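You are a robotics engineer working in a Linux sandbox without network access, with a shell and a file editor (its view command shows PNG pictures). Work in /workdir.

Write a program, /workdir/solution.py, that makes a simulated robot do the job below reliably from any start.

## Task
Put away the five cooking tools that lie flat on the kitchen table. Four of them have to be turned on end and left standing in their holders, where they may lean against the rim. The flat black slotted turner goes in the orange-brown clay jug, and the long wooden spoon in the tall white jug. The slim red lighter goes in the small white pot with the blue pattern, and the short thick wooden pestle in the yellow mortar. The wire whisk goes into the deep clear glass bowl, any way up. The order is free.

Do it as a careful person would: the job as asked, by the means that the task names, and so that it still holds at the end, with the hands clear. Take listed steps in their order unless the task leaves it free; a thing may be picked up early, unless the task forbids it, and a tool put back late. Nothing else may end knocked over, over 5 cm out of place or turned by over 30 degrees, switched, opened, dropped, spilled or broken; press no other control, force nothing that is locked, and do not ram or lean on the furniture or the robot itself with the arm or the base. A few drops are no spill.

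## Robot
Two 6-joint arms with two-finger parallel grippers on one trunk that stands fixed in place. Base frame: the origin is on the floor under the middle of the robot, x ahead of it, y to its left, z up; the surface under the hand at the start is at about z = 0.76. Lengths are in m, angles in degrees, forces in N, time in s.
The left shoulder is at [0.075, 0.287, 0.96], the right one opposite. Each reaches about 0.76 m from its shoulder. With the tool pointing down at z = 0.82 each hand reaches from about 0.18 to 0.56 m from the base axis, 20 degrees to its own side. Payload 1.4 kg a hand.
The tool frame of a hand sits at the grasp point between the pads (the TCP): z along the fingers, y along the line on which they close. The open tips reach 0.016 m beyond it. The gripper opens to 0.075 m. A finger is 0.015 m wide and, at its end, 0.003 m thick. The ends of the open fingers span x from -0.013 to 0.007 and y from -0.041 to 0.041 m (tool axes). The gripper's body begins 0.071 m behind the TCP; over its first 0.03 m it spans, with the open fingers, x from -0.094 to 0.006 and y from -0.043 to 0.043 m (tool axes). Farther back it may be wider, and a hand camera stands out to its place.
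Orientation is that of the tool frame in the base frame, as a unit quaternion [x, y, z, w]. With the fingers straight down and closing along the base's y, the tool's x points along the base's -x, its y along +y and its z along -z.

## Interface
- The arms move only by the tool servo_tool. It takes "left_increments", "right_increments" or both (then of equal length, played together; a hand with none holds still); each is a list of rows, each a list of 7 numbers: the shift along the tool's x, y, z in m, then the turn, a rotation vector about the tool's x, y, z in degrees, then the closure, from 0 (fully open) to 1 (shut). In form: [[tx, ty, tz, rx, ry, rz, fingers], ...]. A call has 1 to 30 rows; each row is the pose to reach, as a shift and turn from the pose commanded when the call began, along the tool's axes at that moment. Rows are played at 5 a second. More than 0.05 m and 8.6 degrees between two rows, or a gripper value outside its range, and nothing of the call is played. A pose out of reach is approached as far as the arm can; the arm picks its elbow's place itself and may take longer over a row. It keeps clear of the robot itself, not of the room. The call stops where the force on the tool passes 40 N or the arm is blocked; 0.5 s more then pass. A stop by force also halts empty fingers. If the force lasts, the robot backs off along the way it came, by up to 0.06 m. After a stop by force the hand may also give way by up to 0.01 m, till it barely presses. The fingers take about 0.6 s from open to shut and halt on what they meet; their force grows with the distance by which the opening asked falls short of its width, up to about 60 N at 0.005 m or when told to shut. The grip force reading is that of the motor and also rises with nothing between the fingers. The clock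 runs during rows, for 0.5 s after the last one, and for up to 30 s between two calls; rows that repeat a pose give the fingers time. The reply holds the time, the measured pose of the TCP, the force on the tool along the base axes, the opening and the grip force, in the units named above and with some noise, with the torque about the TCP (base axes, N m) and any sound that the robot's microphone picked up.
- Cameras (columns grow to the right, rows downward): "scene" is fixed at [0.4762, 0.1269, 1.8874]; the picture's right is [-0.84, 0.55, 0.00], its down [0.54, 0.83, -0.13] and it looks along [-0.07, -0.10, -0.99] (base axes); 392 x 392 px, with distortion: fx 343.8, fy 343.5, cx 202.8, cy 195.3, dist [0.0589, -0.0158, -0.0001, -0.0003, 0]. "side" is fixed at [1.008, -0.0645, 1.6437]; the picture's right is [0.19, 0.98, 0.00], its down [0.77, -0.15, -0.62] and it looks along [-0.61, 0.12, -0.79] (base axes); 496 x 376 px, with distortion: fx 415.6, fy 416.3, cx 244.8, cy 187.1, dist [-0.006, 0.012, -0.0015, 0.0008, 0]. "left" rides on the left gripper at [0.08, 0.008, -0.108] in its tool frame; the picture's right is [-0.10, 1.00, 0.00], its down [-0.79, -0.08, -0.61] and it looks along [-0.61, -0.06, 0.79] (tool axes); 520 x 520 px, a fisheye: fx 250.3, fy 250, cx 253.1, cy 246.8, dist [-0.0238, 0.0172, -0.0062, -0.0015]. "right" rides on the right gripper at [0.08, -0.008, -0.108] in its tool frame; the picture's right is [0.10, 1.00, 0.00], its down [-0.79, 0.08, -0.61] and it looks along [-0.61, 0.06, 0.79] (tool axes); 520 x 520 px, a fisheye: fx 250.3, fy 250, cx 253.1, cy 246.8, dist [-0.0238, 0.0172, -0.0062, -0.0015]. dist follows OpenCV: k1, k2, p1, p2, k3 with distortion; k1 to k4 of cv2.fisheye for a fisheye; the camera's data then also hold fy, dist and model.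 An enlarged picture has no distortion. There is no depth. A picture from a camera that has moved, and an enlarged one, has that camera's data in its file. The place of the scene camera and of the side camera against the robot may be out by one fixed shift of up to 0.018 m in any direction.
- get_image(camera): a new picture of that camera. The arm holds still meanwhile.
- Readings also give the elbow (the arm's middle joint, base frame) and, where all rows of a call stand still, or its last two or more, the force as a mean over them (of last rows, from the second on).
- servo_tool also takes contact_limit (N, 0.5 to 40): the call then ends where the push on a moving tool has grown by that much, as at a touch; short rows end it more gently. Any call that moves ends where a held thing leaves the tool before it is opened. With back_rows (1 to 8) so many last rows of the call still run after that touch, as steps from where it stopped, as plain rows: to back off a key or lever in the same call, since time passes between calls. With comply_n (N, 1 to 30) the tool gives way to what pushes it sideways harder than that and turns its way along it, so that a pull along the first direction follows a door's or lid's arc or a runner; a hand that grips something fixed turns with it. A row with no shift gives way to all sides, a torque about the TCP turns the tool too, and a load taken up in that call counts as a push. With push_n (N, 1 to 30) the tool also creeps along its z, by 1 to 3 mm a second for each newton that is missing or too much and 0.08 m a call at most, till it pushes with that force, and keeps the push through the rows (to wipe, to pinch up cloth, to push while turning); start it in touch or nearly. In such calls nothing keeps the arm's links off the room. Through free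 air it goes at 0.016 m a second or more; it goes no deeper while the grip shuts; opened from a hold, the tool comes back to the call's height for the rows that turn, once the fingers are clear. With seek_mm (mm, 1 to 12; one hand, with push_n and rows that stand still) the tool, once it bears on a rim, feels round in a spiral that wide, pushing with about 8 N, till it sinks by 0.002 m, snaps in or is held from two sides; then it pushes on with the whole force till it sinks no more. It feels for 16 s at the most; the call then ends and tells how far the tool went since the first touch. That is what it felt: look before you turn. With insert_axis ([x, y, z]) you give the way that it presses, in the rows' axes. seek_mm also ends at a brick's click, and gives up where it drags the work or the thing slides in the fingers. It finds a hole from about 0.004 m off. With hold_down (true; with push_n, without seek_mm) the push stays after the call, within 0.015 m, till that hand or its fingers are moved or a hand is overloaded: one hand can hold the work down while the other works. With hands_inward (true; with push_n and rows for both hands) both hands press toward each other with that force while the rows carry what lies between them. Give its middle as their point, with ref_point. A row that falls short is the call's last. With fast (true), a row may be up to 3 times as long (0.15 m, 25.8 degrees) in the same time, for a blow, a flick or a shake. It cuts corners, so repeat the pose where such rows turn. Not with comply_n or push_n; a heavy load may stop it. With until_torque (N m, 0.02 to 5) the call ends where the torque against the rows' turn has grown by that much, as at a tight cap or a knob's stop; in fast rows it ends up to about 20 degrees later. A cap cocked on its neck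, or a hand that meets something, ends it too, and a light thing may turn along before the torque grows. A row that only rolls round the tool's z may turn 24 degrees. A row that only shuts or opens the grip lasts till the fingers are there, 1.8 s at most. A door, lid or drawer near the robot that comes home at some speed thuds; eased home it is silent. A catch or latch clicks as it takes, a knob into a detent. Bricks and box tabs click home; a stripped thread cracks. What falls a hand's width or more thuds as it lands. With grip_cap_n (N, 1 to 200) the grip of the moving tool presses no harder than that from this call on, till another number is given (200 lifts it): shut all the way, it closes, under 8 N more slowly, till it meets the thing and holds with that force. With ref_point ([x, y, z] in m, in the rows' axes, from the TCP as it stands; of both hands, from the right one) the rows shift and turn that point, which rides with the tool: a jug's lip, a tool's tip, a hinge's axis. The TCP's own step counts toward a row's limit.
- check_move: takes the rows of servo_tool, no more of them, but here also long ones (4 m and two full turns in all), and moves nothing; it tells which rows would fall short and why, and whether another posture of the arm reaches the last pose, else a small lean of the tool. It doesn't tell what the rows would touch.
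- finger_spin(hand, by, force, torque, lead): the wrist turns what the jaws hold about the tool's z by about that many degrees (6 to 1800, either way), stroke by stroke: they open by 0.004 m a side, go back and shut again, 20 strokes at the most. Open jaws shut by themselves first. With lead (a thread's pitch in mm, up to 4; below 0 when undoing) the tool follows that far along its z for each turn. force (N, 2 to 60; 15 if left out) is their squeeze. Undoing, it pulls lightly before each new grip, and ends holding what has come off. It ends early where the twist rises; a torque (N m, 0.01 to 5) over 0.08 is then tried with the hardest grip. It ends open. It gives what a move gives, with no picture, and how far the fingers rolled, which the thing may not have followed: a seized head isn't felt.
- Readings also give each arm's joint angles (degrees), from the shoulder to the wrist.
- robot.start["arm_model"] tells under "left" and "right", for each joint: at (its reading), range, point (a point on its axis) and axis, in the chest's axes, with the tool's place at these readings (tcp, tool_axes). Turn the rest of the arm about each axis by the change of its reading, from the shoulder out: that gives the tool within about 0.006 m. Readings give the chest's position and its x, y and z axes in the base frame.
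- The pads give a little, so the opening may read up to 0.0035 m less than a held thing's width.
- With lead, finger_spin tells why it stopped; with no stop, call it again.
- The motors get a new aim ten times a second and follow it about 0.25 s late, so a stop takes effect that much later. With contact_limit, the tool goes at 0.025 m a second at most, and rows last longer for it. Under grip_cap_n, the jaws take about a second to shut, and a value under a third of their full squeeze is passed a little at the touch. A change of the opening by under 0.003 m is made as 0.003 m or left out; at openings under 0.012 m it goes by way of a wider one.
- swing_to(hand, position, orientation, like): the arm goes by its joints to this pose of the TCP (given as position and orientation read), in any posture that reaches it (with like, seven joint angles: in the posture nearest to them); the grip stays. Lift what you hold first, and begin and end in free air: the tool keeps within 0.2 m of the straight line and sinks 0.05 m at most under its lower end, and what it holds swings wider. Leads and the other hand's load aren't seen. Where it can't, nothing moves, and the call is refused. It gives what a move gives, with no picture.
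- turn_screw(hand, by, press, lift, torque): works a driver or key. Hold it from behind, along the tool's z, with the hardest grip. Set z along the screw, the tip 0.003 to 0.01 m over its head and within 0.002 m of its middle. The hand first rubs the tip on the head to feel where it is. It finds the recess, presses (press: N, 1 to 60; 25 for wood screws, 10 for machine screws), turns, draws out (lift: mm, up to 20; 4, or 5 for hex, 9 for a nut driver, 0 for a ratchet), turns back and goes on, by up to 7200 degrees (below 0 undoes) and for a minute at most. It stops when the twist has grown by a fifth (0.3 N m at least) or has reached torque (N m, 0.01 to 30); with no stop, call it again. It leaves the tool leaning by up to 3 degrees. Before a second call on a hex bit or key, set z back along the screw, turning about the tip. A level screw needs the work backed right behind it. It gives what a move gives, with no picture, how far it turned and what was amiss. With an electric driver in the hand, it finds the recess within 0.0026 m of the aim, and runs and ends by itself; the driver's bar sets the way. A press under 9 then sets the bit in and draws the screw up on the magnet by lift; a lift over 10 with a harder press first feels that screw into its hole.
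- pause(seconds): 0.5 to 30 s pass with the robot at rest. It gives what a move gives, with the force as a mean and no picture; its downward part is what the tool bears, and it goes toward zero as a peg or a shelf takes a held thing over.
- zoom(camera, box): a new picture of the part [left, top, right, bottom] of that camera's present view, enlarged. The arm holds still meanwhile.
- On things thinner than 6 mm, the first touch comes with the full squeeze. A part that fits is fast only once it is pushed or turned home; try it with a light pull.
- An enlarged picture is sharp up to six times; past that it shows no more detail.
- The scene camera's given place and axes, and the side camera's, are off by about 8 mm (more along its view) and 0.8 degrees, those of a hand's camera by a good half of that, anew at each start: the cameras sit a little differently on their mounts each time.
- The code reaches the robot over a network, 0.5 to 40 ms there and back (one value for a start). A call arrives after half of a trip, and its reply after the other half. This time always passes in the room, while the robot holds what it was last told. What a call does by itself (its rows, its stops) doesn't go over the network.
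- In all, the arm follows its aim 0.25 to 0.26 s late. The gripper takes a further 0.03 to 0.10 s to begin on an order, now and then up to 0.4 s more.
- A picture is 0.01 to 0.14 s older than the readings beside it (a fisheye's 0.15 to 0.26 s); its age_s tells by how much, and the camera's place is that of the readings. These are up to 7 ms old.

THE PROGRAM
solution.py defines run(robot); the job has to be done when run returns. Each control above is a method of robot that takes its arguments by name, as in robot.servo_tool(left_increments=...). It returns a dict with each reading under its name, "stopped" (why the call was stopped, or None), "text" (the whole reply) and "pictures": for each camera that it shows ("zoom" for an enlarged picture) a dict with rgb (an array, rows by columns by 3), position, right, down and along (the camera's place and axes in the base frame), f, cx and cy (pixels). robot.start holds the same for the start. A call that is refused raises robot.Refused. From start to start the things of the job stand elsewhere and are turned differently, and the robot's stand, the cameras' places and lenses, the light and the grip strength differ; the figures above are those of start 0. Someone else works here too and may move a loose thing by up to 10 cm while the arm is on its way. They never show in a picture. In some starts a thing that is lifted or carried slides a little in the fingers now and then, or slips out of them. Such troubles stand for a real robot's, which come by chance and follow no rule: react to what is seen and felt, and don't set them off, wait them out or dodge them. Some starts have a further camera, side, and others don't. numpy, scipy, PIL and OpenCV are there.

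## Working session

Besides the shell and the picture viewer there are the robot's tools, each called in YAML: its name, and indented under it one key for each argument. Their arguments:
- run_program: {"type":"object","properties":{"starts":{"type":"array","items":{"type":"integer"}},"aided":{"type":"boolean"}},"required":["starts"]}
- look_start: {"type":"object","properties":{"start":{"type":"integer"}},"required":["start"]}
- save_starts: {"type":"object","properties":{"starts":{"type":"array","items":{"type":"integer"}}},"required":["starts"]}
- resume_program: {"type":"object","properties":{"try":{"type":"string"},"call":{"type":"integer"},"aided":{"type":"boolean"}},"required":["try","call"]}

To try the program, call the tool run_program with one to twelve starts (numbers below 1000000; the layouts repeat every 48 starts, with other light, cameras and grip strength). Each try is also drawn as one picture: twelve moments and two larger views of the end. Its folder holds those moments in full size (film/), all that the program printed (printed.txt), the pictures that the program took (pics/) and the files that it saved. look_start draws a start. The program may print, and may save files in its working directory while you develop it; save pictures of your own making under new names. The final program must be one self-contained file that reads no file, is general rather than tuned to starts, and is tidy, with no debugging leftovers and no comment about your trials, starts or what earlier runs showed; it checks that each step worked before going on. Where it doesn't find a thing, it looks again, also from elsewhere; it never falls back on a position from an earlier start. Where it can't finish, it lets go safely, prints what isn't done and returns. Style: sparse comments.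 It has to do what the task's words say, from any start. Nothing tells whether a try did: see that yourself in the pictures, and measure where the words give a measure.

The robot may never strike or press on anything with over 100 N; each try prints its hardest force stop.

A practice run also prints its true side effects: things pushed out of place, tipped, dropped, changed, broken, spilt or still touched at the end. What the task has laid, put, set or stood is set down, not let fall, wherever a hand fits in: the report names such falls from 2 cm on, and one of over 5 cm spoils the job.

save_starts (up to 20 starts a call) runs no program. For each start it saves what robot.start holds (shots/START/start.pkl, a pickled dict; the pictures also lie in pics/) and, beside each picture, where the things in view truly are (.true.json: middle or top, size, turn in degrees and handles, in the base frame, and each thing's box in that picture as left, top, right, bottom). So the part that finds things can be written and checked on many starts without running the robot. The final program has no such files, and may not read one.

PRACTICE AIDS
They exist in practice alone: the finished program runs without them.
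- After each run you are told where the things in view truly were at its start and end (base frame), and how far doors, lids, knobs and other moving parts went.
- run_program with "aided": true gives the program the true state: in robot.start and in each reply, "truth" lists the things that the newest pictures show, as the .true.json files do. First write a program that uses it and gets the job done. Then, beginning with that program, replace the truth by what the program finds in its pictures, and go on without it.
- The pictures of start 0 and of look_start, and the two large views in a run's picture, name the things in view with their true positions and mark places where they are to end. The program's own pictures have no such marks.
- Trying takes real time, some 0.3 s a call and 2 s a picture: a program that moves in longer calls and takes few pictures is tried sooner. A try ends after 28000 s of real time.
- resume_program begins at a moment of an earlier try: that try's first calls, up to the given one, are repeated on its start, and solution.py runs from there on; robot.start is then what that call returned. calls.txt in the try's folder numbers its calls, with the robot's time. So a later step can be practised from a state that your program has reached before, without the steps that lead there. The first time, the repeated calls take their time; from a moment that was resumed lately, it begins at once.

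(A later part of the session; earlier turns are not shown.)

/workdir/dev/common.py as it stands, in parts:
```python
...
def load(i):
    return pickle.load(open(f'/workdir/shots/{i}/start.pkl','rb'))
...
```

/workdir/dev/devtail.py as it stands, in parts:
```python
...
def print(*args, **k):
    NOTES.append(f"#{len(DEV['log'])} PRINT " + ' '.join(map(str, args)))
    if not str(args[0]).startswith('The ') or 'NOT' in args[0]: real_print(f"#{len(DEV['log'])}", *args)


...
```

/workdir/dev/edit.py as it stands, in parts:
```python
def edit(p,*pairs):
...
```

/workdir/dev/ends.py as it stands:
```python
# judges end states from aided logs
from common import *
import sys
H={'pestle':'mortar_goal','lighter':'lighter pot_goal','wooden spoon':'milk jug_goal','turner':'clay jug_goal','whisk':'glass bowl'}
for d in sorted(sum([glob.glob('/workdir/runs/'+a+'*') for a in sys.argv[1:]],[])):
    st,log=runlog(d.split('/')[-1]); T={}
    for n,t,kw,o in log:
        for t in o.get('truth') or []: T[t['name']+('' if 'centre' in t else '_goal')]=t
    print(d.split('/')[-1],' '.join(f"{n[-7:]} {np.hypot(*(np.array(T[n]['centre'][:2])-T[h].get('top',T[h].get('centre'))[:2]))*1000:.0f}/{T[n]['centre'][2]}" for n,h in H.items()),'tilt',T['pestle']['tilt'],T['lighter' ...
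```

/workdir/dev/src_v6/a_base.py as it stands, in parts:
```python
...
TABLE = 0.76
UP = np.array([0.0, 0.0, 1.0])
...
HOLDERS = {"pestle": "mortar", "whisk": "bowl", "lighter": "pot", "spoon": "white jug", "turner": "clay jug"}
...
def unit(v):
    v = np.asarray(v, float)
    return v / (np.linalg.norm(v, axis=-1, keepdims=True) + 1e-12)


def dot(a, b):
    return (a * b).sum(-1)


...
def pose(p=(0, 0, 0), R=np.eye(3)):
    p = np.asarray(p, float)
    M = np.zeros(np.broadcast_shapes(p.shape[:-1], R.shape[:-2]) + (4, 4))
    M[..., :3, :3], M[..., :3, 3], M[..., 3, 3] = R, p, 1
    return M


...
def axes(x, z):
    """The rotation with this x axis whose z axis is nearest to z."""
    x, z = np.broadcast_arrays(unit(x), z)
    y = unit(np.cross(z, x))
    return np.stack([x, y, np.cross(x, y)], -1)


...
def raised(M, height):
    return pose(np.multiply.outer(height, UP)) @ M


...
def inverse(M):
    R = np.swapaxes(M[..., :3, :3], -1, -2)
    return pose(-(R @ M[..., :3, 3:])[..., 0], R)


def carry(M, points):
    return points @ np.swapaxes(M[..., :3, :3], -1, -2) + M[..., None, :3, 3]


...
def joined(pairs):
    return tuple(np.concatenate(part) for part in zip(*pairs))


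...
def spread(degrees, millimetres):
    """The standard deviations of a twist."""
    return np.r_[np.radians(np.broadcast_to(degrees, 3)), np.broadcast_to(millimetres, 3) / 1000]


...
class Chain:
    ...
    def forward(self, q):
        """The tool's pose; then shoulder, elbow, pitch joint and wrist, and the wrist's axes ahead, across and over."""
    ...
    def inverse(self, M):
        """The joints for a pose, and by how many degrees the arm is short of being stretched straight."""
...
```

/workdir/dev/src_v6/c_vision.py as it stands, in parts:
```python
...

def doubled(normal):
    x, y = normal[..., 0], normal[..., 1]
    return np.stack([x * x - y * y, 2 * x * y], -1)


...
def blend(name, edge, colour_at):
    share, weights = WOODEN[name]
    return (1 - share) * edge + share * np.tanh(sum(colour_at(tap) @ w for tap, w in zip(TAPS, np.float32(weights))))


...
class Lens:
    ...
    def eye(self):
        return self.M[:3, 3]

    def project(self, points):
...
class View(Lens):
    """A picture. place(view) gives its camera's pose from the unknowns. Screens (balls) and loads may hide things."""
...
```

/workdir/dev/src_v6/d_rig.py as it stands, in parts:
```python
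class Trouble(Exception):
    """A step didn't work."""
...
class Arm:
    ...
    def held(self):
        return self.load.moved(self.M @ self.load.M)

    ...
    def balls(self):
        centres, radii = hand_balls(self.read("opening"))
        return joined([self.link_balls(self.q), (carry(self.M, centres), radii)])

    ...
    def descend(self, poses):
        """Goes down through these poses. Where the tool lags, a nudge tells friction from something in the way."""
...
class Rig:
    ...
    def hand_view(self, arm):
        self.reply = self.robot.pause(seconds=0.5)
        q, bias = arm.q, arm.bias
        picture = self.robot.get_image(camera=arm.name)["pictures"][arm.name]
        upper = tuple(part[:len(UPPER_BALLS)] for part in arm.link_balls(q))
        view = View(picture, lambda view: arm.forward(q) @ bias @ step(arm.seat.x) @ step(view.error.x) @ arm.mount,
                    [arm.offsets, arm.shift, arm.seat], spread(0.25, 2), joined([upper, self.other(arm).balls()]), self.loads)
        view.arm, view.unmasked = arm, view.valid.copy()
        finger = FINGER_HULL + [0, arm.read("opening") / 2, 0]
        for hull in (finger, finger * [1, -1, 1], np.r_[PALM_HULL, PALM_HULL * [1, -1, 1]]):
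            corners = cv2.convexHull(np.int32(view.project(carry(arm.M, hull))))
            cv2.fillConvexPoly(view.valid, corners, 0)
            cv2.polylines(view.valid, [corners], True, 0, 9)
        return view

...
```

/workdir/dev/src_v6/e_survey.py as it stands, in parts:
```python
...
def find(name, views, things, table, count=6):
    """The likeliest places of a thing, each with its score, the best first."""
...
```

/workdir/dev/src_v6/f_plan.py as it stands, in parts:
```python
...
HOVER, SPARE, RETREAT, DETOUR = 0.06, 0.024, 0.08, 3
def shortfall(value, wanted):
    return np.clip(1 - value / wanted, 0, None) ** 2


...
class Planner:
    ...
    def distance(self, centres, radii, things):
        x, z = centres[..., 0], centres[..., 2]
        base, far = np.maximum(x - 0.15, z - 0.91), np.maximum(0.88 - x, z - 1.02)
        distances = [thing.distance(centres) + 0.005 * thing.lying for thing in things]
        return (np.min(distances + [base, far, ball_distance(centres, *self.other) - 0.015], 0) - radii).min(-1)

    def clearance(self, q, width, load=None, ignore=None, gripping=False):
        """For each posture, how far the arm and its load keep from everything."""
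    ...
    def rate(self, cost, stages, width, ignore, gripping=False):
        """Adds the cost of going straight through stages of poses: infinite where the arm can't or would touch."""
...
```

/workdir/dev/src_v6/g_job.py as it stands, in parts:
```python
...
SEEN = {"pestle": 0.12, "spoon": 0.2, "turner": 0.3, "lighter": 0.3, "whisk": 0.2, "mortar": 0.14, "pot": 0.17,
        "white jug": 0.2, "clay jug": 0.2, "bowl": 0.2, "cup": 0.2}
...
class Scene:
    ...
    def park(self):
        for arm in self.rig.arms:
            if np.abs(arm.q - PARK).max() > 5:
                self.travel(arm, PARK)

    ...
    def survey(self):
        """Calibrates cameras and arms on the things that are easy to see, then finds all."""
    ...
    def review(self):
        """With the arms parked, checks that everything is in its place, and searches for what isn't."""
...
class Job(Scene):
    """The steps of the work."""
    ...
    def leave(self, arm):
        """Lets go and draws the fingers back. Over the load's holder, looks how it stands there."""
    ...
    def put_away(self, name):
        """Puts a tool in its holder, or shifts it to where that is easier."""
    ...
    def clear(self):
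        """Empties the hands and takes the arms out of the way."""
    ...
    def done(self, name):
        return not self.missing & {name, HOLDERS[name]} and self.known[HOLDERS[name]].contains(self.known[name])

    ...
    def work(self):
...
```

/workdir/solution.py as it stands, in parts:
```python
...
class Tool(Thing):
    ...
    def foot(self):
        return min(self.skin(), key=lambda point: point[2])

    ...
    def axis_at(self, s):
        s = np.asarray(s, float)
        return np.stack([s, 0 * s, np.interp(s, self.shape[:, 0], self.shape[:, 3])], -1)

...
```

```bash
cd /workdir; sed -n 1290,1650p solution.py
```

```text
def plan_for(tool, holder, planners):
    """The cheapest way to put a tool away, or to shift it first to where that is easier."""
    plans = [Plan(np.inf)] + [plan for planner in planners for plan in planner.direct_plans(tool, holder)]
    if min(plan.cost for plan in plans) > DETOUR + 1.5:
        shifts, cost = good_shifts(tool, holder, planners)
        plans += [plan for planner in planners for plan in planner.shift_plans(tool, shifts[:200], cost[:200])]
    return min(plans, key=lambda plan: plan.cost)


# The least score at which a thing counts as seen.
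SEEN = {"pestle": 0.12, "spoon": 0.2, "turner": 0.3, "lighter": 0.3, "whisk": 0.2, "mortar": 0.14, "pot": 0.17,
        "white jug": 0.2, "clay jug": 0.2, "bowl": 0.2, "cup": 0.2}
STANDING, TRIES, ROUNDS = 0.14, 7, 40


class Scene:
    """What is known about the table, and the ways to look at it."""

    def __init__(self, robot):
        self.rig, self.table, self.cups, self.misses = Rig(robot), None, [], []
        self.known, self.scores, self.missing, self.released = {}, {}, set(SEARCH_ORDER), set()
        self.tours = itertools.cycle([SURVEY[1::2], SURVEY[::2], SURVEY])

    @property
    def things(self):
        return list(self.known.values())

    @property
    def sure(self):
        return without(self.things, *self.missing)

    def planner(self, arm):
        return Planner(arm, self.things + self.cups, self.table, self.misses)

    def travel(self, arm, q):
        arm.follow(self.planner(arm).route(q, max(arm.width, 0.03)))

    def park(self):
        for arm in self.rig.arms:
            if np.abs(arm.q - PARK).max() > 5:
                self.travel(arm, PARK)

    def tour(self, postures):
        """Pictures of the table from both hands."""
        views = []
        for arm in self.rig.arms:
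            arm.set_fingers(OPEN)
            for q in postures[self.planner(arm).clearance(postures, OPEN) > 0.03]:
                self.travel(arm, q)
                views.append(self.rig.hand_view(arm))
            self.park()
        return views

    def search(self, name, views):
        """Looks for a thing anywhere on the table and, if it has left the hand there, in its holder."""
        found = [pair for pair in find(name, views, self.sure, self.table) if pair[0] > SEEN[name]]
        if name in self.released and HOLDERS[name] not in self.missing:
            holder = self.known[HOLDERS[name]]
            score, tool = find_standing(name, holder, views, self.sure)
            found += [(1.4 * score, tool)] if score > STANDING and holder.contains(tool) else []
        if found:
            self.learn(max(found, key=lambda pair: pair[0])[1], views)

    def learn(self, thing, views):
        self.known[thing.name] = thing
        self.missing.discard(thing.name)
        if thing.name in HANDLES:
            turn_handle(thing, views, self.sure)

    def survey(self):
        """Calibrates cameras and arms on the things that are easy to see, then finds all."""
        rig = self.rig
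        for arm in rig.arms:
            arm.follow([PARK])
        fixed = rig.overview()
        above = [view for view in fixed if view.camera == "scene"]
        hands = self.tour(SURVEY)
        self.table = Table(fixed + hands)
        for name in LANDMARKS:
            self.search(name, above)
        for arm in rig.arms:
            rig.seat_camera(arm, [view for view in hands if view.arm is arm][:4])
        for sigma, blurs in ((spread(4, 12), (6, 4, 2, 1)), (spread(1, 4), (3, 1.5, 1))):
            for view in hands:
                register(view, self.things, sigma, blurs)
            calibrate(rig, above + hands, self.things)
        if "side" in rig.fixed:
            register_fixed(fixed[len(above):], self.things)
            calibrate(rig, fixed + hands, self.things)
        self.table = Table(fixed + hands)
        self.known, self.missing = {}, set(SEARCH_ORDER)
        for name in SEARCH_ORDER:
            self.search(name, fixed + hands)
        for view in hands:
            register(view, self.things, spread(1, 4), (3, 1.5, 1))
        calibrate(rig, fixed + hands, self.things)
        self.cups = [cup for score, cup in find("cup", fixed + hands, self.things, self.table, 4) if score > SEEN["cup"]]
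        self.scores = {thing.name: match(thing, fixed, self.things)[0] for thing in self.things}

    def review(self):
        """With the arms parked, checks that everything is in its place, and searches for what isn't."""
        fixed = self.rig.overview()
        for name, thing in self.known.items():
            if name in self.scores and match(thing, fixed, self.things)[0] < 0.7 * self.scores[name]:
                self.missing.add(name)
        for name in self.released - set(self.scores) - self.missing:
            self.missing.add(name)
            self.search(name, fixed)
            if self.known[name].lying:
                self.missing.add(name)
        if self.missing:
            hands = self.tour(next(self.tours))
            for view in hands:
                self.align(view)
            for name in SEARCH_ORDER:
                if name in self.missing:
                    self.search(name, fixed + hands)
        self.scores = {thing.name: match(thing, fixed, self.things)[0] for thing in self.things}

    def align(self, view):
        register(view, self.sure, spread(0.8, 4), (3, 1.5, 1))
        view.error.sigma = spread(0.6, 4)
        fit([view], self.sure, {}, [view.error], (3, 2, 2))

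    def look(self, arm, spot=None):
        """Pictures from the hand and, of a spot, from the fixed cameras. They tell where the hand truly is."""
        view = self.rig.hand_view(arm)
        self.align(view)
        arm.bias = arm.bias @ step(view.error.x)
        return [view] + [self.rig.zoom(camera, spot, 0.45) for camera in self.rig.fixed if spot is not None]

    def track(self, name, views):
        """Brings a thing's place up to date from close by, and tells whether it has been moved."""
        thing = self.known[name]
        before = thing.skin()
        settle(thing, views, self.things, thing.slack)
        score = resemblance(thing, views, self.things)
        others = [(merit, other) for merit, other in find(name, views, self.things, self.table, 3)
                  if np.linalg.norm(other.middle - thing.middle) < 0.15
                  and (name in VESSELS or dot(other.M[:3, 0], thing.M[:3, 0]) > 0)]
        if others and others[0][0] > max(1.3 * score, SEEN[name]):
            self.learn(others[0][1], views)
        elif score < 0.5 * SEEN[name]:
            self.missing.add(name)
            raise Trouble(f"the {name} isn't where it was")
        return np.linalg.norm(self.known[name].skin().mean(0) - before.mean(0)) > 0.015

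    def check_vessels(self, views):
        """Makes sure that no vessel in these pictures has come to stand somewhere else."""
        for thing in without(self.sure, *TOOLS):
            values = np.concatenate([Sight(view, thing, self.things).agreement(blur=1) for view in views])
            if len(values) > 40 and values.mean() < 0.5 * SEEN[thing.name]:
                for score, other in find(thing.name, views, self.things, self.table, 3)[:1]:
                    if score > SEEN[thing.name] and 0.015 < np.linalg.norm(other.middle - thing.middle) < 0.15:
                        self.known[thing.name] = other
                        self.missing.add(thing.name)
                        raise Trouble(f"the {thing.name} has been moved")

    def gauge(self, arm, views):
        """Measures how the load lies in the hand. It takes clear signs to count as having slid or swung."""
        firm, loose = spread((3, 1, 1), (1.5, 2, 2)), spread((4, 8, 1), (9, 2, 8))
        best, scores = None, []
        for swing in (0, 0, 15, -15, 30, -30, 45, -45, 60, -60, 75, -75, 90, -90):
            tool = arm.load.moved(arm.M @ arm.load.pivoted(np.radians(swing)).M)
            tool.centre = inverse(arm.load.M)[:3, 3]
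            settle(tool, views, self.things, loose if scores else firm, 700, (2.5, 1.5, 1, 0))
            score = match(tool, views, self.things)[0]
            scores.append(score / 1.4 - 0.12 if swing else score / 1.2 - 0.02 if scores else score)
            best = tool if scores[-1] == max(scores) else best
            if len(scores) > 1 and max(scores) > 0.2:
                break
        arm.load = best.moved(inverse(arm.M) @ best.M)


class Job(Scene):
    """The steps of the work."""

    def __init__(self, robot):
        super().__init__(robot)
        self.tries = dict.fromkeys(HOLDERS, 0)

    def pick(self, arm, name, grip):
        width = self.known[name].width_at(grip[0])
        arm.set_fingers(width + SPARE)
        self.travel(arm, arm.inverse(raised(grip_poses(self.known[name], grip)[0][0], HOVER))[0])
        views = self.look(arm, self.known[name].middle)
        self.check_vessels(views)
        if self.track(name, views):
            self.missing.add(name)
            raise Trouble(f"the {name} has been moved")
        tool, at = self.known[name], self.known[name].axis_at(grip[0])
        M = grip_poses(tool, grip)[0][0]
        try:
            arm.descend(raised(M, [HOVER - 0.005, 0.02]))
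            if not tool.faint:
                score = match(tool, self.look(arm), self.things)[0]
                if score < 0.17:
                    raise Trouble(f"the {name} isn't under the fingers")
            arm.descend(raised(M, [0.008, 0]))
            if arm.M[2, 3] - M[2, 3] > 0.0025:
                arm.descend([M])
            arm.set_fingers(0)
            if not arm.grasping or abs(arm.read("opening") + 0.001 - width) > 0.007:
                raise Trouble(f"the fingers missed the {name}")
        except Trouble:
            self.misses.append(M)
            self.missing.add(name)
            arm.set_fingers(width + SPARE)
            arm.line(raised(arm.M, HOVER))
            raise
        own = inverse(arm.M) @ self.known.pop(name).M
        arm.load = tool.moved(pose(carry(own, at[None])[0] * [1, 0, 1], axes(own[:3, 0] * [1, 0, 1], -UP)) @ pose(-at))
        self.released.discard(name)
        self.scores.pop(name, None)
        arm.line(raised(arm.M, HOVER))
        self.gauge(arm, self.look(arm, arm.held.middle))

    def let_go(self, arm):
        self.known[arm.load.name], arm.load = arm.held, None
        gap = arm.read("opening")
        for spare in (0.005, SPARE):
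            arm.set_fingers(gap + spare)

    def leave(self, arm):
        """Lets go and draws the fingers back. Over the load's holder, looks how it stands there."""
        name, holder = arm.load.name, self.known[HOLDERS[arm.load.name]]
        self.let_go(arm)
        poses = arm.M @ pose(-RETREAT * np.linspace(1, 0.25, 4)[:, None] * UP)
        (self.released if holder.gap(self.known[name].skin()).min() < 0.03 else self.missing).add(name)
        for M in poses[self.planner(arm).rate(0, [poses], arm.width, name) < np.inf][:1]:
            arm.line(M, 0.05)
        del self.known[name]
        if name in self.released:
            views = self.look(arm, holder.middle)
            self.known[name] = find_standing(name, holder, views, self.things)[1]

    def lay(self, arm):
        """Lays the load down where it is easy to put away from. If it hangs, the table turns it level."""
        name, planner = arm.load.name, self.planner(arm)
        tool = arm.load.moved(pose(np.r_[arm.held.middle[:2] - arm.load.centre[:2], TABLE]))
        shifts, onward = good_shifts(tool, self.known[HOLDERS[name]], [self.planner(each) for each in self.rig.arms])
        for limit in (180, 40, 20):
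            M = shifts @ tool.M @ inverse(arm.load.crosswise(limit).M)
            cost = planner.rate_on_table(onward, M, arm.read("opening"), name)
            if cost.min(initial=np.inf) < np.inf:
                break
        else:
            raise Trouble(f"there is no room to lay the {name} down")
        M, T = M[cost.argmin()], shifts[cost.argmin()] @ tool.M
        hang = max(TABLE - carry(M, arm.load.skin())[:, 2].min(), 0)
        self.travel(arm, arm.inverse(raised(M, HOVER + hang))[0])
        self.gauge(arm, self.look(arm, arm.held.middle))
        M = T @ inverse(arm.load.crosswise(limit).M)
        try:
            arm.descend(raised(M, np.arange(HOVER + hang - 0.005, 0.03, -0.03)))
            arm.set_down(M)
        except Trouble:
            self.misses.append(M)
            raise
        self.let_go(arm)
        self.known[name].M = T
        arm.line(raised(arm.M, HOVER), 0.05)
        self.track(name, self.look(arm, self.known[name].middle))

    def aim(self, arm, holder):
        """Brings the load above its holder, higher where the arm's reach allows, and gives its path into it."""
        for attempt in range(5):
            path = self.planner(arm).placing(self.known[holder], 0.05 if attempt else 0.003)
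            poses = raised(path[0] @ inverse(arm.load.M), [0.03, 0.02, 0.01, 0])
            above = poses[np.r_[arm.inverse(poses[:-1])[1] > 3, True].argmax()]
            if attempt and np.all(np.abs(twist_of(inverse(arm.M) @ above)) < spread(12, 35)):
                arm.line(above)
                return path
            self.travel(arm, arm.inverse(above)[0])
            views = self.look(arm, self.known[holder].middle)
            self.track(holder, views)
            self.gauge(arm, views)
        raise Trouble(f"the {arm.load.name} doesn't come to rest above the {holder}")

    def stand(self, arm):
        """Stands the load in its holder."""
        name, holder = arm.load.name, HOLDERS[arm.load.name]
        path = self.aim(arm, holder)
        poses = path @ inverse(arm.load.M)
        try:
            arm.descend(poses[1:-1])
            views = self.look(arm, self.known[holder].middle)
            self.check_vessels(views)
            self.gauge(arm, views)
            if not self.known[holder].surrounds(arm.held.foot):
                raise Trouble(f"the {name} has missed the {holder}")
            arm.set_down(path[-1] @ inverse(arm.load.M))
        except Trouble:
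            self.misses.append(poses[-1])
            for M in [*poses[::-1], path[0] @ inverse(arm.load.M)]:
                if arm.grasping and M[2, 3] > arm.M[2, 3]:
                    arm.line(M)
            raise
        self.leave(arm)

    def put_away(self, name):
        """Puts a tool in its holder, or shifts it to where that is easier."""
        self.tries[name] += 1
        plan = plan_for(self.known[name], self.known[HOLDERS[name]], [self.planner(arm) for arm in self.rig.arms])
        if plan.cost == np.inf:
            raise Trouble(f"no grip on the {name} is free")
        self.pick(plan.arm, name, plan.grip)
        if plan.direct:
            self.stand(plan.arm)
        else:
            self.lay(plan.arm)

    def clear(self):
        """Empties the hands and takes the arms out of the way."""
        for arm in self.rig.arms:
            if arm.load and arm.grasping:
                self.lay(arm)
            elif arm.load:
                self.missing.add(arm.load.name)
                self.leave(arm)
        self.park()

    def done(self, name):
        return not self.missing & {name, HOLDERS[name]} and self.known[HOLDERS[name]].contains(self.known[name])

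    def ready(self, name):
        if self.missing & {name, HOLDERS[name]} or self.done(name) or self.tries[name] >= TRIES:
            return False
        pestle = self.known.get("pestle")
        return not (name == "spoon" and pestle and pestle.lying and overlap(pestle, [self.known[name]]))

    def work(self):
        idle = 0
        for _ in range(ROUNDS):
            try:
                self.clear()
                self.review()
                ready = [name for name in HOLDERS if self.ready(name)]
                idle = 0 if ready else idle + 1
                if ready:
                    self.put_away(min(ready, key=lambda name: self.tries[name] // 3))
                elif not self.missing or idle == 3:
                    return
            except (Trouble, self.rig.robot.Refused) as trouble:
                print("Trying again:", trouble)
        self.clear()


def run(robot):
    job = Job(robot)
    try:
        job.survey()
        job.work()
    except (Trouble, robot.Refused) as trouble:
        print("Giving up:", trouble)
    for name, holder in HOLDERS.items():
        held = any(load.name == name for load in job.rig.loads)
        print(f"The {name} is {'in' if not held and job.done(name) else 'NOT seen in'} the {holder}.")
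```

```bash
cd /workdir/dev; cat build.py; cat noside.py; cat edit.py; cat audit.py; python3 audit.py 019 2>&1 | tail -30
```

```text
import glob,sys,re
s=''.join(open(f).read() for f in sorted(glob.glob('/workdir/dev/src/*.py')))
if 'final' in sys.argv:
    s=''.join(l for l in s.splitlines(True) if not re.match(r'\s*(note|snapshot)\(',l))
else:
    s+=open('/workdir/dev/devtail.py').read()
    for f in sys.argv[1:]: s+=open(f).read()
compile(s,'solution.py','exec')
open('/workdir/solution.py','w').write(s); print(len(s.splitlines()),'lines')


dev_run = run


def run(robot):
    robot.start['pictures'].pop('side')
    dev_run(robot)
def edit(p,*pairs):
    p='/workdir/dev/src/'+p; s=open(p).read()
    for a,b in pairs:
        if isinstance(a,tuple):
            assert s.count(a[0])==1,(p,a[0],s.count(a[0]))
            i=s.index(a[0]); j=s.index(a[1],i) if a[1] else len(s); s=s[:i]+b+s[j:]
        else:
            assert s.count(a)==1,(p,a,s.count(a))
            s=s.replace(a,b)
    open(p,'w').write(s)
import sys,pickle,numpy as np,re,glob
for d in sorted(sum([glob.glob('/workdir/runs/'+a+'*') for a in sys.argv[1:]],[])):
    st,log,ev=pickle.load(open(d+'/log.pkl','rb')); N=open(d+'/notes.txt').read().splitlines()
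    F=[(max(np.linalg.norm(o[a+'_ft_force']) for a in('left','right')),k+1) for k,(n,t,kw,o) in enumerate(log) if 'left_ft_force' in o]
    print(d.split('/')[-1],'maxF',[(round(f),k) for f,k in sorted(F)[::-1][:3]],'tours',sum(e['tag']=='tour' for e in ev))
    print('   plans',' '.join(f"{l.split()[3][:3]}{float(l.split()[4]):.1f}{l.split()[5][0]}{'>' if l.endswith('None') else ''}" for l in N if ' plan ' in l),'| near',' '.join(l.split()[4] for l in N if ' near ' in l),'| left',' '.join(l.split()[3] for l in N if re.match(r'\S+ \S+ left ',l)),'| nudge',' '.join(l.split()[0]+':'+l.split()[3] for l in N if ' nudge ' in l))
    for l in N:
        if ' TEXT ' in l and 'stopped' not in l: print('   ',l[:200])
019_start391 maxF [(16, 113), (13, 215), (13, 204)] tours 2
   plans pes3.2r whi2.2l lig6.6l spo0.9r tur0.5l | near 0.393 0.522 0.434 | left 0.233 0.405 0.419 0.443 0.175 | nudge 
019_start397 maxF [(16, 116), (14, 263), (14, 262)] tours 0
   plans pes2.7r whi1.6l lig5.4r spo0.6r tur0.4l | near 0.429 0.545 0.450 | left 0.271 0.423 0.253 0.357 0.235 | nudge #265:13.819
019_start398 maxF [(16, 238), (15, 69), (13, 243)] tours 1
   plans pes3.3r whi0.1l lig6.9l spo0.5r tur0.4l | near 0.388 0.502 0.409 | left 0.341 0.451 0.511 0.387 0.239 | nudge 
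019_start401 maxF [(14, 352), (11, 328), (11, 126)] tours 4
   plans pes2.4r pes0.0r whi1.3l whi0.7l lig11.7r spo1.0r tur0.1l | near 0.383 0.563 0.450 | left 0.469 0.327 0.456 0.313 0.287 | nudge 
019_start403 maxF [(15, 245), (15, 246), (12, 164)] tours 0
   plans pes2.7r whi0.4l lig10.7l spo0.2r tur0.2l | near 0.351 0.521 0.481 | left 0.233 0.385 0.283 0.291 0.238 | nudge 
019_start404 maxF [(14, 217), (13, 177), (12, 266)] tours 1
   plans pes4.7r> pes0.1r whi2.8l lig8.3l spo0.5r tur0.3l | near 0.320 0.542 0.400 | left 0.488 0.378 0.394 0.368 0.189 | nudge #179:12.718
019_start405 maxF [(15, 294), (14, 70), (14, 162)] tours 4
   plans pes3.5r whi0.3l lig3.5l spo0.6r tur0.2l spoinfN> spoinfN> spoinfN> spoinfN> spoinfN> spoinfN> | near 0.239 0.383 0.448 | left 0.399 0.435 0.405 0.261 0.273 | nudge 
019_start406 maxF [(14, 207), (14, 306), (13, 173)] tours 2
   plans pes2.7r whi0.4l lig8.8l spo0.0r tur0.9l tur0.9l | near 0.319 0.513 0.546 0.499 | left 0.250 0.415 0.398 0.302 0.447 | nudge #211:14.597
```

```bash
cd /workdir; for d in runs/019_*; do echo $d; tail -n 8 $d/printed.txt | cut -c1-160 | grep -v " is in the"; done; python3 - <<'E'
import glob,pickle
n=0;m=0
for f in glob.glob('/workdir/shots/*/start.pkl'):
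    s=pickle.load(open(f,'rb')); n+=1; m+= 'side' in s['pictures']
print(n,m)
E
```

```text
runs/019_start391
runs/019_start397
runs/019_start398
runs/019_start401
#88 Trying again: the pestle doesn't come to rest above the mortar
#180 Trying again: the bowl has been moved
runs/019_start403
runs/019_start404
runs/019_start405
#391 Trying again: no grip on the spoon is free
#397 Trying again: no grip on the spoon is free
#403 Trying again: no grip on the spoon is free
#409 Trying again: no grip on the spoon is free
#415 Trying again: no grip on the spoon is free
#421 Trying again: no grip on the spoon is free
#427 The spoon is NOT seen in the white jug.
runs/019_start406
#249 Trying again: the left arm stopped: stopped in row 10 (left hand): the held thing left the tool; the commanded pose is now the measured one
160 160
```

```bash
cd /workdir/dev; python3 ends.py 019_start405; cat nn.sh; grep -n -i -E "plan |left |standing|tour|search|found|missing|review" ../runs/019_start405/notes.txt | cut -c1-190 | tail -45
```

```text
019_start405 pestle 37/0.846 lighter 7/0.823 n spoon 87/0.868 turner 46/0.908 whisk 74/0.845 tilt 46 147
#!/bin/bash
# nn.sh start a b : notes between calls
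d=$(ls -d /workdir/runs/*_start$1 | tail -1)
awk -v a=$2 -v b=$3 '{n=substr($1,2)+0} n>=a && n<=b' $d/notes.txt | grep -v -e vessel -e TEXT ${4:+-e $4} | cut -d' ' -f1,3- | cut -c1-190
130:#167 c120 bias left [-0.349  0.175  0.856  2.961  0.838  0.614]
140:#177 c121 bias left [-0.224  0.268  0.522  1.305  1.882  0.818]
141:#178 c127 left 0.405 [lighter mid [ 0.474 -0.113  0.832] x [0.322 0.106 0.941] err [13 -9  9] true yaw -88.0 tilt 147]
143:#185 c127 review morta=0.320 clay =0.438 white=0.471 pot=0.355 bowl=0.335 turne=0.595 spoon=0.391 pestl=0.391 whisk=0.483 light=0.507
144:#185 c129 search lighter () ()
145:#207 c136 search pot (0.325) ([pot mid [ 0.459 -0.111  0.855] x [ 0.995 -0.095  0.   ]])
146:#207 c164 standing 0.488 [lighter mid [ 0.471 -0.116  0.824] x [-0.455 -0.079 -0.887] err [ 10 -12   1] true yaw -88.0 tilt 147]
147:#207 c164 search lighter (0.683) ([lighter mid [ 0.471 -0.116  0.824] x [-0.455 -0.079 -0.887] err [ 10 -12   1] true yaw -88.0 tilt 147])
148:#207 c165 plan spoon 0.633 right [ 0.185 -0.175  0.    -1.     0.   ] 0
191:#248 c179 left 0.261 [spoon mid [ 0.554 -0.072  0.892] x [-0.432  0.105  0.896] err [ 38 -13  24] true yaw -1.0 tilt 79]
193:#255 c180 review morta=0.333 clay =0.438 white=0.099 pot=0.550 bowl=0.342 turne=0.593 pestl=0.382 whisk=0.486 light=0.335 spoon=-0.005
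194:#255 c182 search spoon (0.449 0.432 0.408 0.400 0.332 0.332) ([spoon mid [ 0.486 -0.077  0.768] x [-0.969  0.246 -0.004] err [ -30  -18 -100] true yaw -1.0 tilt 79])
195:#277 c187 search white jug (0.344 0.319) ([white jug mid [ 0.609 -0.057  0.912] x [ 0.997 -0.083  0.   ]])
196:#277 c214 standing 0.478 [lighter mid [ 0.467 -0.113  0.824] x [-0.515 -0.049 -0.856] err [ 6 -9  1] true yaw -88.0 tilt 147]
197:#277 c214 search lighter (0.669) ([lighter mid [ 0.467 -0.113  0.824] x [-0.515 -0.049 -0.856] err [ 6 -9  1] true yaw -88.0 tilt 147])
198:#277 c226 standing 0.064 [spoon mid [ 0.556 -0.039  0.902] x [-0.481  0.016  0.876] err [40 20 34] true yaw -1.0 tilt 79]
199:#277 c226 search spoon () ()
200:#277 c227 plan turner 0.152 left [ 0.195  0.     0.    -1.     0.   ] 0
202:#281 c227 bias left [ 0.2 -0.4  0.   0.9  4.1 -1.5]
211:#286 c229 bias left [ 0.1 -0.9  0.4  3.7  5.  -1.8]
216:#292 c229 bias left [ 0.3 -0.9  0.3  4.   6.7 -1.5]
220:#297 c230 bias left [0. 0. 0. 0. 0. 0.]
228:#305 c231 bias left [-0.3  0.4  0.2  0.7 -4.  -1.8]
238:#315 c231 bias left [-0.3  0.4 -0.2 -1.  -6.8 -1.4]
239:#316 c233 left 0.273 [turner mid [0.67  0.069 0.915] x [ 0.341 -0.289  0.894] err [ 10 -18   7] true yaw -36.0 tilt 59]
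241:#323 c234 review morta=0.337 clay =0.426 white=0.392 pot=0.517 bowl=0.334 pestl=0.400 whisk=0.478 light=0.441 spoon=0.408 turne=0.403
242:#323 c238 standing 0.433 [turner mid [0.663 0.072 0.926] x [ 0.401 -0.304  0.864] err [  3 -15  18] true yaw -36.0 tilt 59]
243:#323 c238 search turner (0.607) ([turner mid [0.663 0.072 0.926] x [ 0.401 -0.304  0.864] err [  3 -15  18] true yaw -36.0 tilt 59])
245:#363 c263 standing 0.131 [spoon mid [ 0.6   -0.079  0.922] x [0.099 0.145 0.984] err [ 84 -20  54] true yaw -1.0 tilt 79]
246:#363 c263 search spoon () ()
247:#369 c263 review morta=0.322 clay =0.428 white=0.392 pot=0.517 bowl=0.332 pestl=0.383 whisk=0.478 light=0.441 spoon=0.408 turne=0.439
249:#391 c276 standing 0.135 [spoon mid [ 0.535 -0.07   0.9  ] x [-0.412  0.124  0.903] err [ 19 -11  32] true yaw -1.0 tilt 79]
250:#391 c276 search spoon (0.214 0.214 0.210) ([spoon mid [ 0.563 -0.098  0.769] x [ 0.967 -0.256 -0.004] err [ 47 -39 -99] true yaw -1.0 tilt 79])
251:#391 c277 plan spoon inf None None None
253:#397 c277 review morta=0.350 clay =0.430 white=0.396 pot=0.513 bowl=0.335 pestl=0.385 whisk=0.484 light=0.437 spoon=0.380 turne=0.436
254:#397 c278 plan spoon inf None None None
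256:#403 c278 review morta=0.339 clay =0.426 white=0.391 pot=0.515 bowl=0.327 pestl=0.392 whisk=0.480 light=0.445 spoon=0.404 turne=0.439
257:#403 c279 plan spoon inf None None None
259:#409 c279 review morta=0.330 clay =0.429 white=0.388 pot=0.513 bowl=0.329 pestl=0.385 whisk=0.481 light=0.433 spoon=0.394 turne=0.441
260:#409 c280 plan spoon inf None None None
262:#415 c280 review morta=0.337 clay =0.422 white=0.394 pot=0.515 bowl=0.334 pestl=0.390 whisk=0.482 light=0.441 spoon=0.396 turne=0.437
263:#415 c281 plan spoon inf None None None
265:#421 c281 review morta=0.312 clay =0.425 white=0.396 pot=0.516 bowl=0.332 pestl=0.390 whisk=0.483 light=0.438 spoon=0.402 turne=0.441
266:#421 c282 plan spoon inf None None None
268:#427 c282 review morta=0.328 clay =0.437 white=0.395 pot=0.516 bowl=0.329 pestl=0.404 whisk=0.472 light=0.449 spoon=0.384 turne=0.438
```

```bash
cd /workdir/dev; grep -n "" src/*.py | awk '{ s=$0; sub(/^[^:]*:[0-9]*:/,"",s); if (length(s)>120 && s !~ /^ *(note|snapshot)\(/) print $0 }'; tail -n 32 src/g_job.py; head -14 src/a_base.py; cat devtail.py | head -80
```

```text
src/a_base.py:84:    "spoon": (0.55, [(8.3, -6.1, -0.1), (10.5, -15.2, 6.2), (-2.6, -3.6, 0.8), (-10.7, 14.5, -4.4), (-5.5, 10.4, -2.5)]),
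src/a_base.py:97:FINGER_HULL = metres([(4, -1, 17), (4, 4, 17), (-11, -1, 16), (-40, -1, -20), (-83, -1, -55), (-83, 20, -55), (4, 27, -55)])
src/a_base.py:255:        fold = np.arccos(np.clip((r * r + h * h - self.upper ** 2 - self.fore ** 2) / (2 * self.upper * self.fore), -1, 1))
src/c_vision.py:263:            uv, weight = (cv2.resize(np.float32(image), self.SIZE) for image in (view.project(grid), weight.reshape(len(grid), -1)))
src/c_vision.py:276:                layer = known * blend(name, layer, lambda tap: cv2.warpAffine(log, np.c_[np.eye(2), -way * tap / self.CELL], self.SIZE))
src/c_vision.py:306:            new = all(np.linalg.norm(thing.middle - t.middle) > 0.015 or dot(thing.M[:3, 0], t.M[:3, 0]) < 0.9 for t in kept)
src/d_rig.py:61:        """What the joints read when the tool is at M, and how far they keep from their limits. A stretched arm sways."""
src/d_rig.py:65:        return q, np.minimum(np.minimum(q - low, high - q).min(-1), (np.minimum(fold, fold - self.offsets.x[2]) - 20) / 2)
src/d_rig.py:174:                    [arm.offsets, arm.shift, arm.seat], spread(0.25, 2), joined([upper, self.other(arm).balls()]), self.loads)
src/e_survey.py:47:    for sigma, count, blurs, keep in ((spread((25, 5, 5), (3, 8, 8)), 100, (3, 1.5), 6), (spread((15, 3, 3), 4), 300, (1.5, 1, 0), 1)):
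src/f_plan.py:25:    M = pose(carry(tool.M, tool.axis_at(s)), axes(facing[:, None] * (cos * along - sin * down), cos * down + sin * along))
src/f_plan.py:62:            least += [self.distance(centres, sizes, things), (centres[..., 2] - TABLE - sizes).min(1), inner.min((1, 2))]
src/f_plan.py:70:            room = np.min([self.clearance(self.arm.inverse(M[able])[0], width, None, ignore, gripping) for M in stages], 0)
src/f_plan.py:89:        tips = np.outer(np.maximum(heights - 0.025, 0), 2.2 * tipped)[..., None] * unit(np.cross(bottom - self.arm.chain.base, UP))
src/f_plan.py:102:        return self.rate(cost, [M, midway, entry, M @ pose(-RETREAT / 2 * UP), M @ pose(-RETREAT * UP)], 0.045, load.name)
src/f_plan.py:134:        x, y, yaw = combinations(np.arange(0.26, 0.68, 0.03), np.arange(-0.54, 0.5, 0.03), np.radians(np.arange(0, 360, 30)))
src/f_plan.py:174:            cost = np.linalg.norm(np.diff(q, axis=1), axis=2).sum(1) / 100 + 20 * shortfall(room, 0.045).mean(1) + 300 * tight
src/g_job.py:92:        self.cups = [cup for score, cup in find("cup", fixed + hands, self.things, self.table, 4) if score > SEEN["cup"]]
        if self.missing & {name, HOLDERS[name]} or self.done(name) or self.tries[name] >= TRIES:
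            return False
        pestle = self.known.get("pestle")
        return not (name == "spoon" and pestle and pestle.lying and overlap(pestle, [self.known[name]]))

    def work(self):
        idle = 0
        for _ in range(ROUNDS):
            try:
                self.clear()
                self.review()
                ready = [name for name in HOLDERS if self.ready(name)]
                idle = 0 if ready else idle + 1
                if ready:
                    self.put_away(min(ready, key=lambda name: self.tries[name] // 3))
                elif not self.missing or idle == 3:
                    return
            except (Trouble, self.rig.robot.Refused) as trouble:
                print("Trying again:", trouble)
        self.clear()


def run(robot):
    job = Job(robot)
    try:
        job.survey()
        job.work()
    except (Trouble, robot.Refused) as trouble:
        print("Giving up:", trouble)
    for name, holder in HOLDERS.items():
        held = any(load.name == name for load in job.rig.loads)
        print(f"The {name} is {'in' if not held and job.done(name) else 'NOT seen in'} the {holder}.")
"""Puts five cooking tools away in their holders.

The outlines of known shapes are matched in the pictures of all cameras. The same matches calibrate the
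cameras and the arms. Poses are 4 x 4 matrices in the base frame; joints are in degrees.
"""
import copy
import itertools
from collections import namedtuple

import cv2
import numpy as np
from scipy.spatial import ConvexHull
from scipy.spatial.transform import Rotation as Rot



import pickle, time, traceback, os
np.set_printoptions(precision=3, suppress=True, linewidth=220)
DEV = dict(log=[], events=[], truth={}, n=0, t0=time.process_time(), out='.')
TRUE_NAMES = {'wooden spoon': 'spoon', 'glass bowl': 'bowl', 'blue and white pot': 'pot', 'milk jug': 'white jug'}


def fmt(a):
    if isinstance(a, Thing):
        t = DEV['truth'].get(a.name)
        o = f"[{a.name} mid {a.middle} x {a.M[:3, 0]}"
        if t and a.name in TOOLS: o += f" err {((a.middle - t['centre']) * 1000).round().astype(int)} true yaw {t['yaw']} tilt {t['tilt']}"
        return o + "]"
    if isinstance(a, dict): return ' '.join(f'{k[:5]}={fmt(v)}' for k, v in a.items())
    if isinstance(a, (list, tuple)): return '(' + ' '.join(fmt(v) for v in a) + ')'
    if isinstance(a, (float, np.floating)): return f'{a:.3f}'
    if isinstance(a, np.ndarray) and np.abs(a).max(initial=0) > 3: return str(a.round(1))
    return str(a)


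def note(*args):
    NOTES.append(' '.join([f"#{len(DEV['log'])} c{time.process_time() - DEV['t0']:.0f}", *[fmt(a) for a in args]]))
    if DEV['out'] != '.': real_print(NOTES[-1])


NOTES, real_print = [], print


def print(*args, **k):
    NOTES.append(f"#{len(DEV['log'])} PRINT " + ' '.join(map(str, args)))
    if not str(args[0]).startswith('The ') or 'NOT' in args[0]: real_print(f"#{len(DEV['log'])}", *args)


def snapshot(job, tag, views):
    vs = [dict(picture=v.picture, M=v.M.copy(), screens=v.screens, valid=np.packbits(v.valid > 0), loads=[(t.name, t.M) for t in v.loads],
               arm=v.arm.name if hasattr(v, 'arm') else None) for v in views]
    DEV['events'].append(dict(tag=tag, k=len(DEV['log']), views=vs, known={n: t.M.copy() for n, t in job.known.items()}, missing=set(job.missing),
                              cups=[c.M for c in job.cups], truth=dict(DEV['truth']), table=job.table.__dict__,
                              arms=[dict(M=a.M, q=a.q, load=a.load and (a.load.name, a.load.M), offsets=a.offsets.x.copy(), shift=a.shift.x.copy(), mount=a.mount) for a in job.rig.arms]))


plain_init = View.__init__


def keeping_init(self, picture, *args):
    self.picture = picture
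    plain_init(self, picture, *args)


View.__init__ = keeping_init


class Recorder:
    def __init__(self, robot):
        self.robot, self.start, self.Refused = robot, robot.start, robot.Refused
        self.see(self.start)

    def see(self, out):
        for t in out.get('truth') or []:
            if 'centre' in t: DEV['truth'][TRUE_NAMES.get(t['name'], t['name'])] = t

    def __getattr__(self, name):
        def call(**k):
            out = getattr(self.robot, name)(**k)
            DEV['log'].append((name, '', k, out))
            self.see(out)
            if out.get('stopped'): note('STOPPED', out['stopped'])
            for line in out.get('text', '').split('\n'):
                if line and (' leant ' in line or not line.startswith(('left', 'right', 'time', 'chest', 'zoom', 'picture'))) and name in ('servo_tool', 'pause'): note('TEXT', line)
            return out
        return call


plain_run = run


def run(robot):
    recorder = Recorder(robot)
    try:
```

```bash
cd /workdir/dev; python3 - <<'E'
from edit import edit
edit('a_base.py',
 ('from collections import namedtuple\n','from collections import namedtuple\nfrom contextlib import suppress\n'),
 ('''    "spoon": (0.55, [(8.3, -6.1, -0.1), (10.5, -15.2, 6.2), (-2.6, -3.6, 0.8), (-10.7, 14.5, -4.4), (-5.5, 10.4, -2.5)]),
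''','''    "spoon": (0.55, [(8.3, -6.1, -0.1), (10.5, -15.2, 6.2), (-2.6, -3.6, 0.8), (-10.7, 14.5, -4.4),
                     (-5.5, 10.4, -2.5)]),
'''),
 ('''(-83, -1, -55), (-83, 20, -55), (4, 27, -55)])''','''(-83, -1, -55), (-83, 20, -55),
                      (4, 27, -55)])'''),
 ('''        fold = np.arccos(np.clip((r * r + h * h - self.upper ** 2 - self.fore ** 2) / (2 * self.upper * self.fore), -1, 1))
''','''        cosine = (r * r + h * h - self.upper ** 2 - self.fore ** 2) / (2 * self.upper * self.fore)
        fold = np.arccos(np.clip(cosine, -1, 1))
'''))
edit('c_vision.py',
 ('''            uv, weight = (cv2.resize(np.float32(image), self.SIZE) for image in (view.project(grid), weight.reshape(len(grid), -1)))
''','''            uv = cv2.resize(np.float32(view.project(grid)), self.SIZE)
            weight = cv2.resize(np.float32(weight.reshape(len(grid), -1)), self.SIZE)
'''),
 ('''                layer = known * blend(name, layer, lambda tap: cv2.warpAffine(log, np.c_[np.eye(2), -way * tap / self.CELL], self.SIZE))
''','''                layer = known * blend(name, layer, lambda tap: shifted(log, -way * tap / self.CELL))
'''),
 ('''def doubled(normal):''','''def shifted(image, pixels):
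    return cv2.warpAffine(image, np.c_[np.eye(2), pixels], image.shape[1::-1])


def doubled(normal):'''),
 ('''            new = all(np.linalg.norm(thing.middle - t.middle) > 0.015 or dot(thing.M[:3, 0], t.M[:3, 0]) < 0.9 for t in kept)
''','''            new = all(np.linalg.norm(thing.middle - other.middle) > 0.015 or dot(thing.M[:3, 0], other.M[:3, 0]) < 0.9
                      for other in kept)
'''))
edit('d_rig.py',
 ('''"""What the joints read when the tool is at M, and how far they keep from their limits. A stretched arm sways."""''',
  '''"""What the joints read when the tool is at M, and their margin to their limits and to a stretched arm."""'''),
 ('''        return q, np.minimum(np.minimum(q - low, high - q).min(-1), (np.minimum(fold, fold - self.offsets.x[2]) - 20) / 2)
''','''        fold = np.minimum(fold, fold - self.offsets.x[2])
        return q, np.minimum(np.minimum(q - low, high - q).min(-1), (fold - 20) / 2)
'''),
 ('''        view = View(picture, lambda view: arm.forward(q)''','''        screens = joined([upper, self.other(arm).balls()])
        view = View(picture, lambda view: arm.forward(q)'''),
 ('''spread(0.25, 2), joined([upper, self.other(arm).balls()]), self.loads)''','''spread(0.25, 2), screens, self.loads)'''))
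edit('e_survey.py',
 ('''    for sigma, count, blurs, keep in ((spread((25, 5, 5), (3, 8, 8)), 100, (3, 1.5), 6), (spread((15, 3, 3), 4), 300, (1.5, 1, 0), 1)):
''','''    for sigma, count, blurs, keep in ((spread((25, 5, 5), (3, 8, 8)), 100, (3, 1.5), 6),
                                      (spread((15, 3, 3), 4), 300, (1.5, 1, 0), 1)):
'''))
edit('f_plan.py',
 ('''    M = pose(carry(tool.M, tool.axis_at(s)), axes(facing[:, None] * (cos * along - sin * down), cos * down + sin * along))
''','''    R = axes(facing[:, None] * (cos * along - sin * down), cos * down + sin * along)
    M = pose(carry(tool.M, tool.axis_at(s)), R)
'''),
 ('''            least += [self.distance(centres, sizes, things), (centres[..., 2] - TABLE - sizes).min(1), inner.min((1, 2))]
''','''            height = (centres[..., 2] - TABLE - sizes).min(1)
            least += [self.distance(centres, sizes, things), height, inner.min((1, 2))]
'''),
 ('''            room = np.min([self.clearance(self.arm.inverse(M[able])[0], width, None, ignore, gripping) for M in stages], 0)
''','''            postures = [self.arm.inverse(M[able])[0] for M in stages]
            room = np.min([self.clearance(q, width, None, ignore, gripping) for q in postures], 0)
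'''),
 ('''        tips = np.outer(np.maximum(heights - 0.025, 0), 2.2 * tipped)[..., None] * unit(np.cross(bottom - self.arm.chain.base, UP))
''','''        across = unit(np.cross(bottom - self.arm.chain.base, UP))
        tips = np.outer(np.maximum(heights - 0.025, 0), 2.2 * tipped)[..., None] * across
'''),
 ('''        return self.rate(cost, [M, midway, entry, M @ pose(-RETREAT / 2 * UP), M @ pose(-RETREAT * UP)], 0.045, load.name)
''','''        stages = [M, midway, entry, M @ pose(-RETREAT / 2 * UP), M @ pose(-RETREAT * UP)]
        return self.rate(cost, stages, 0.045, load.name)
'''),
 ('''np.arange(-0.54, 0.5, 0.03), np.radians(np.arange(0, 360, 30)))
''','''np.arange(-0.54, 0.5, 0.03), np.arange(12) * np.pi / 6)
'''),
 ('''            cost = np.linalg.norm(np.diff(q, axis=1), axis=2).sum(1) / 100 + 20 * shortfall(room, 0.045).mean(1) + 300 * tight
''','''            length = np.linalg.norm(np.diff(q, axis=1), axis=2).sum(1)
            cost = length / 100 + 20 * shortfall(room, 0.045).mean(1) + 300 * tight
'''))
edit('g_job.py',
 ('''        self.cups = [cup for score, cup in find("cup", fixed + hands, self.things, self.table, 4) if score > SEEN["cup"]]
''','''        cups = find("cup", fixed + hands, self.things, self.table, 4)
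        self.cups = [cup for score, cup in cups if score > SEEN["cup"]]
'''),
 (('''    def work(self):''',None),'''    def work(self):
        idle = 0
        for _ in range(ROUNDS):
            try:
                self.clear()
                self.review()
                ready = [name for name in HOLDERS if self.ready(name)]
                idle = 0 if ready else idle + 1
                if ready:
                    self.put_away(min(ready, key=lambda name: self.tries[name] // 3))
                elif not self.missing or idle == 3:
                    return
            except (Trouble, self.rig.robot.Refused) as trouble:
                print("Trying again:", trouble)
        self.clear()

    def abandon(self, arm):
        """Lowers a load that can't be laid anywhere till it bears on something, and lets go."""
        self.missing.add(arm.load.name)
        with suppress(Trouble, self.rig.robot.Refused):
            arm.descend(raised(arm.M, np.linspace(0, TABLE - arm.held.foot[2], 10)))
        with suppress(Trouble, self.rig.robot.Refused):
            self.leave(arm)
            self.park()


def run(robot):
    job = Job(robot)
    try:
        job.survey()
        job.work()
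    except (Trouble, robot.Refused) as trouble:
        print("Giving up:", trouble)
        for arm in job.rig.arms:
            if arm.load:
                job.abandon(arm)
    for name, holder in HOLDERS.items():
        print(f"The {name} is {'in' if job.done(name) else 'NOT seen in'} the {holder}.")
'''))
E
cat > giveup.py <<'E'


def failing(self, arm):
    raise Trouble("forced")


Job.stand = Job.lay = failing
ROUNDS = 3
E
python3 build.py final; python3 lint.py; awk 'length>120 {print FNR": "length}' ../solution.py; sed -n 80,100p devtail.py; python3 build.py giveup.py
```

```text
1679 lines
unused local outline {'eye'}
long []
[]
    try:
        plain_run(recorder)
    except Exception:
        print(traceback.format_exc())
    finally:
        note('end')
        if DEV['out'] == '.':
            pickle.dump((recorder.start, DEV['log'], DEV['events']), open('log.pkl', 'wb'))
            open('notes.txt', 'w').write('\n'.join(NOTES) + '\n')
1798 lines
```

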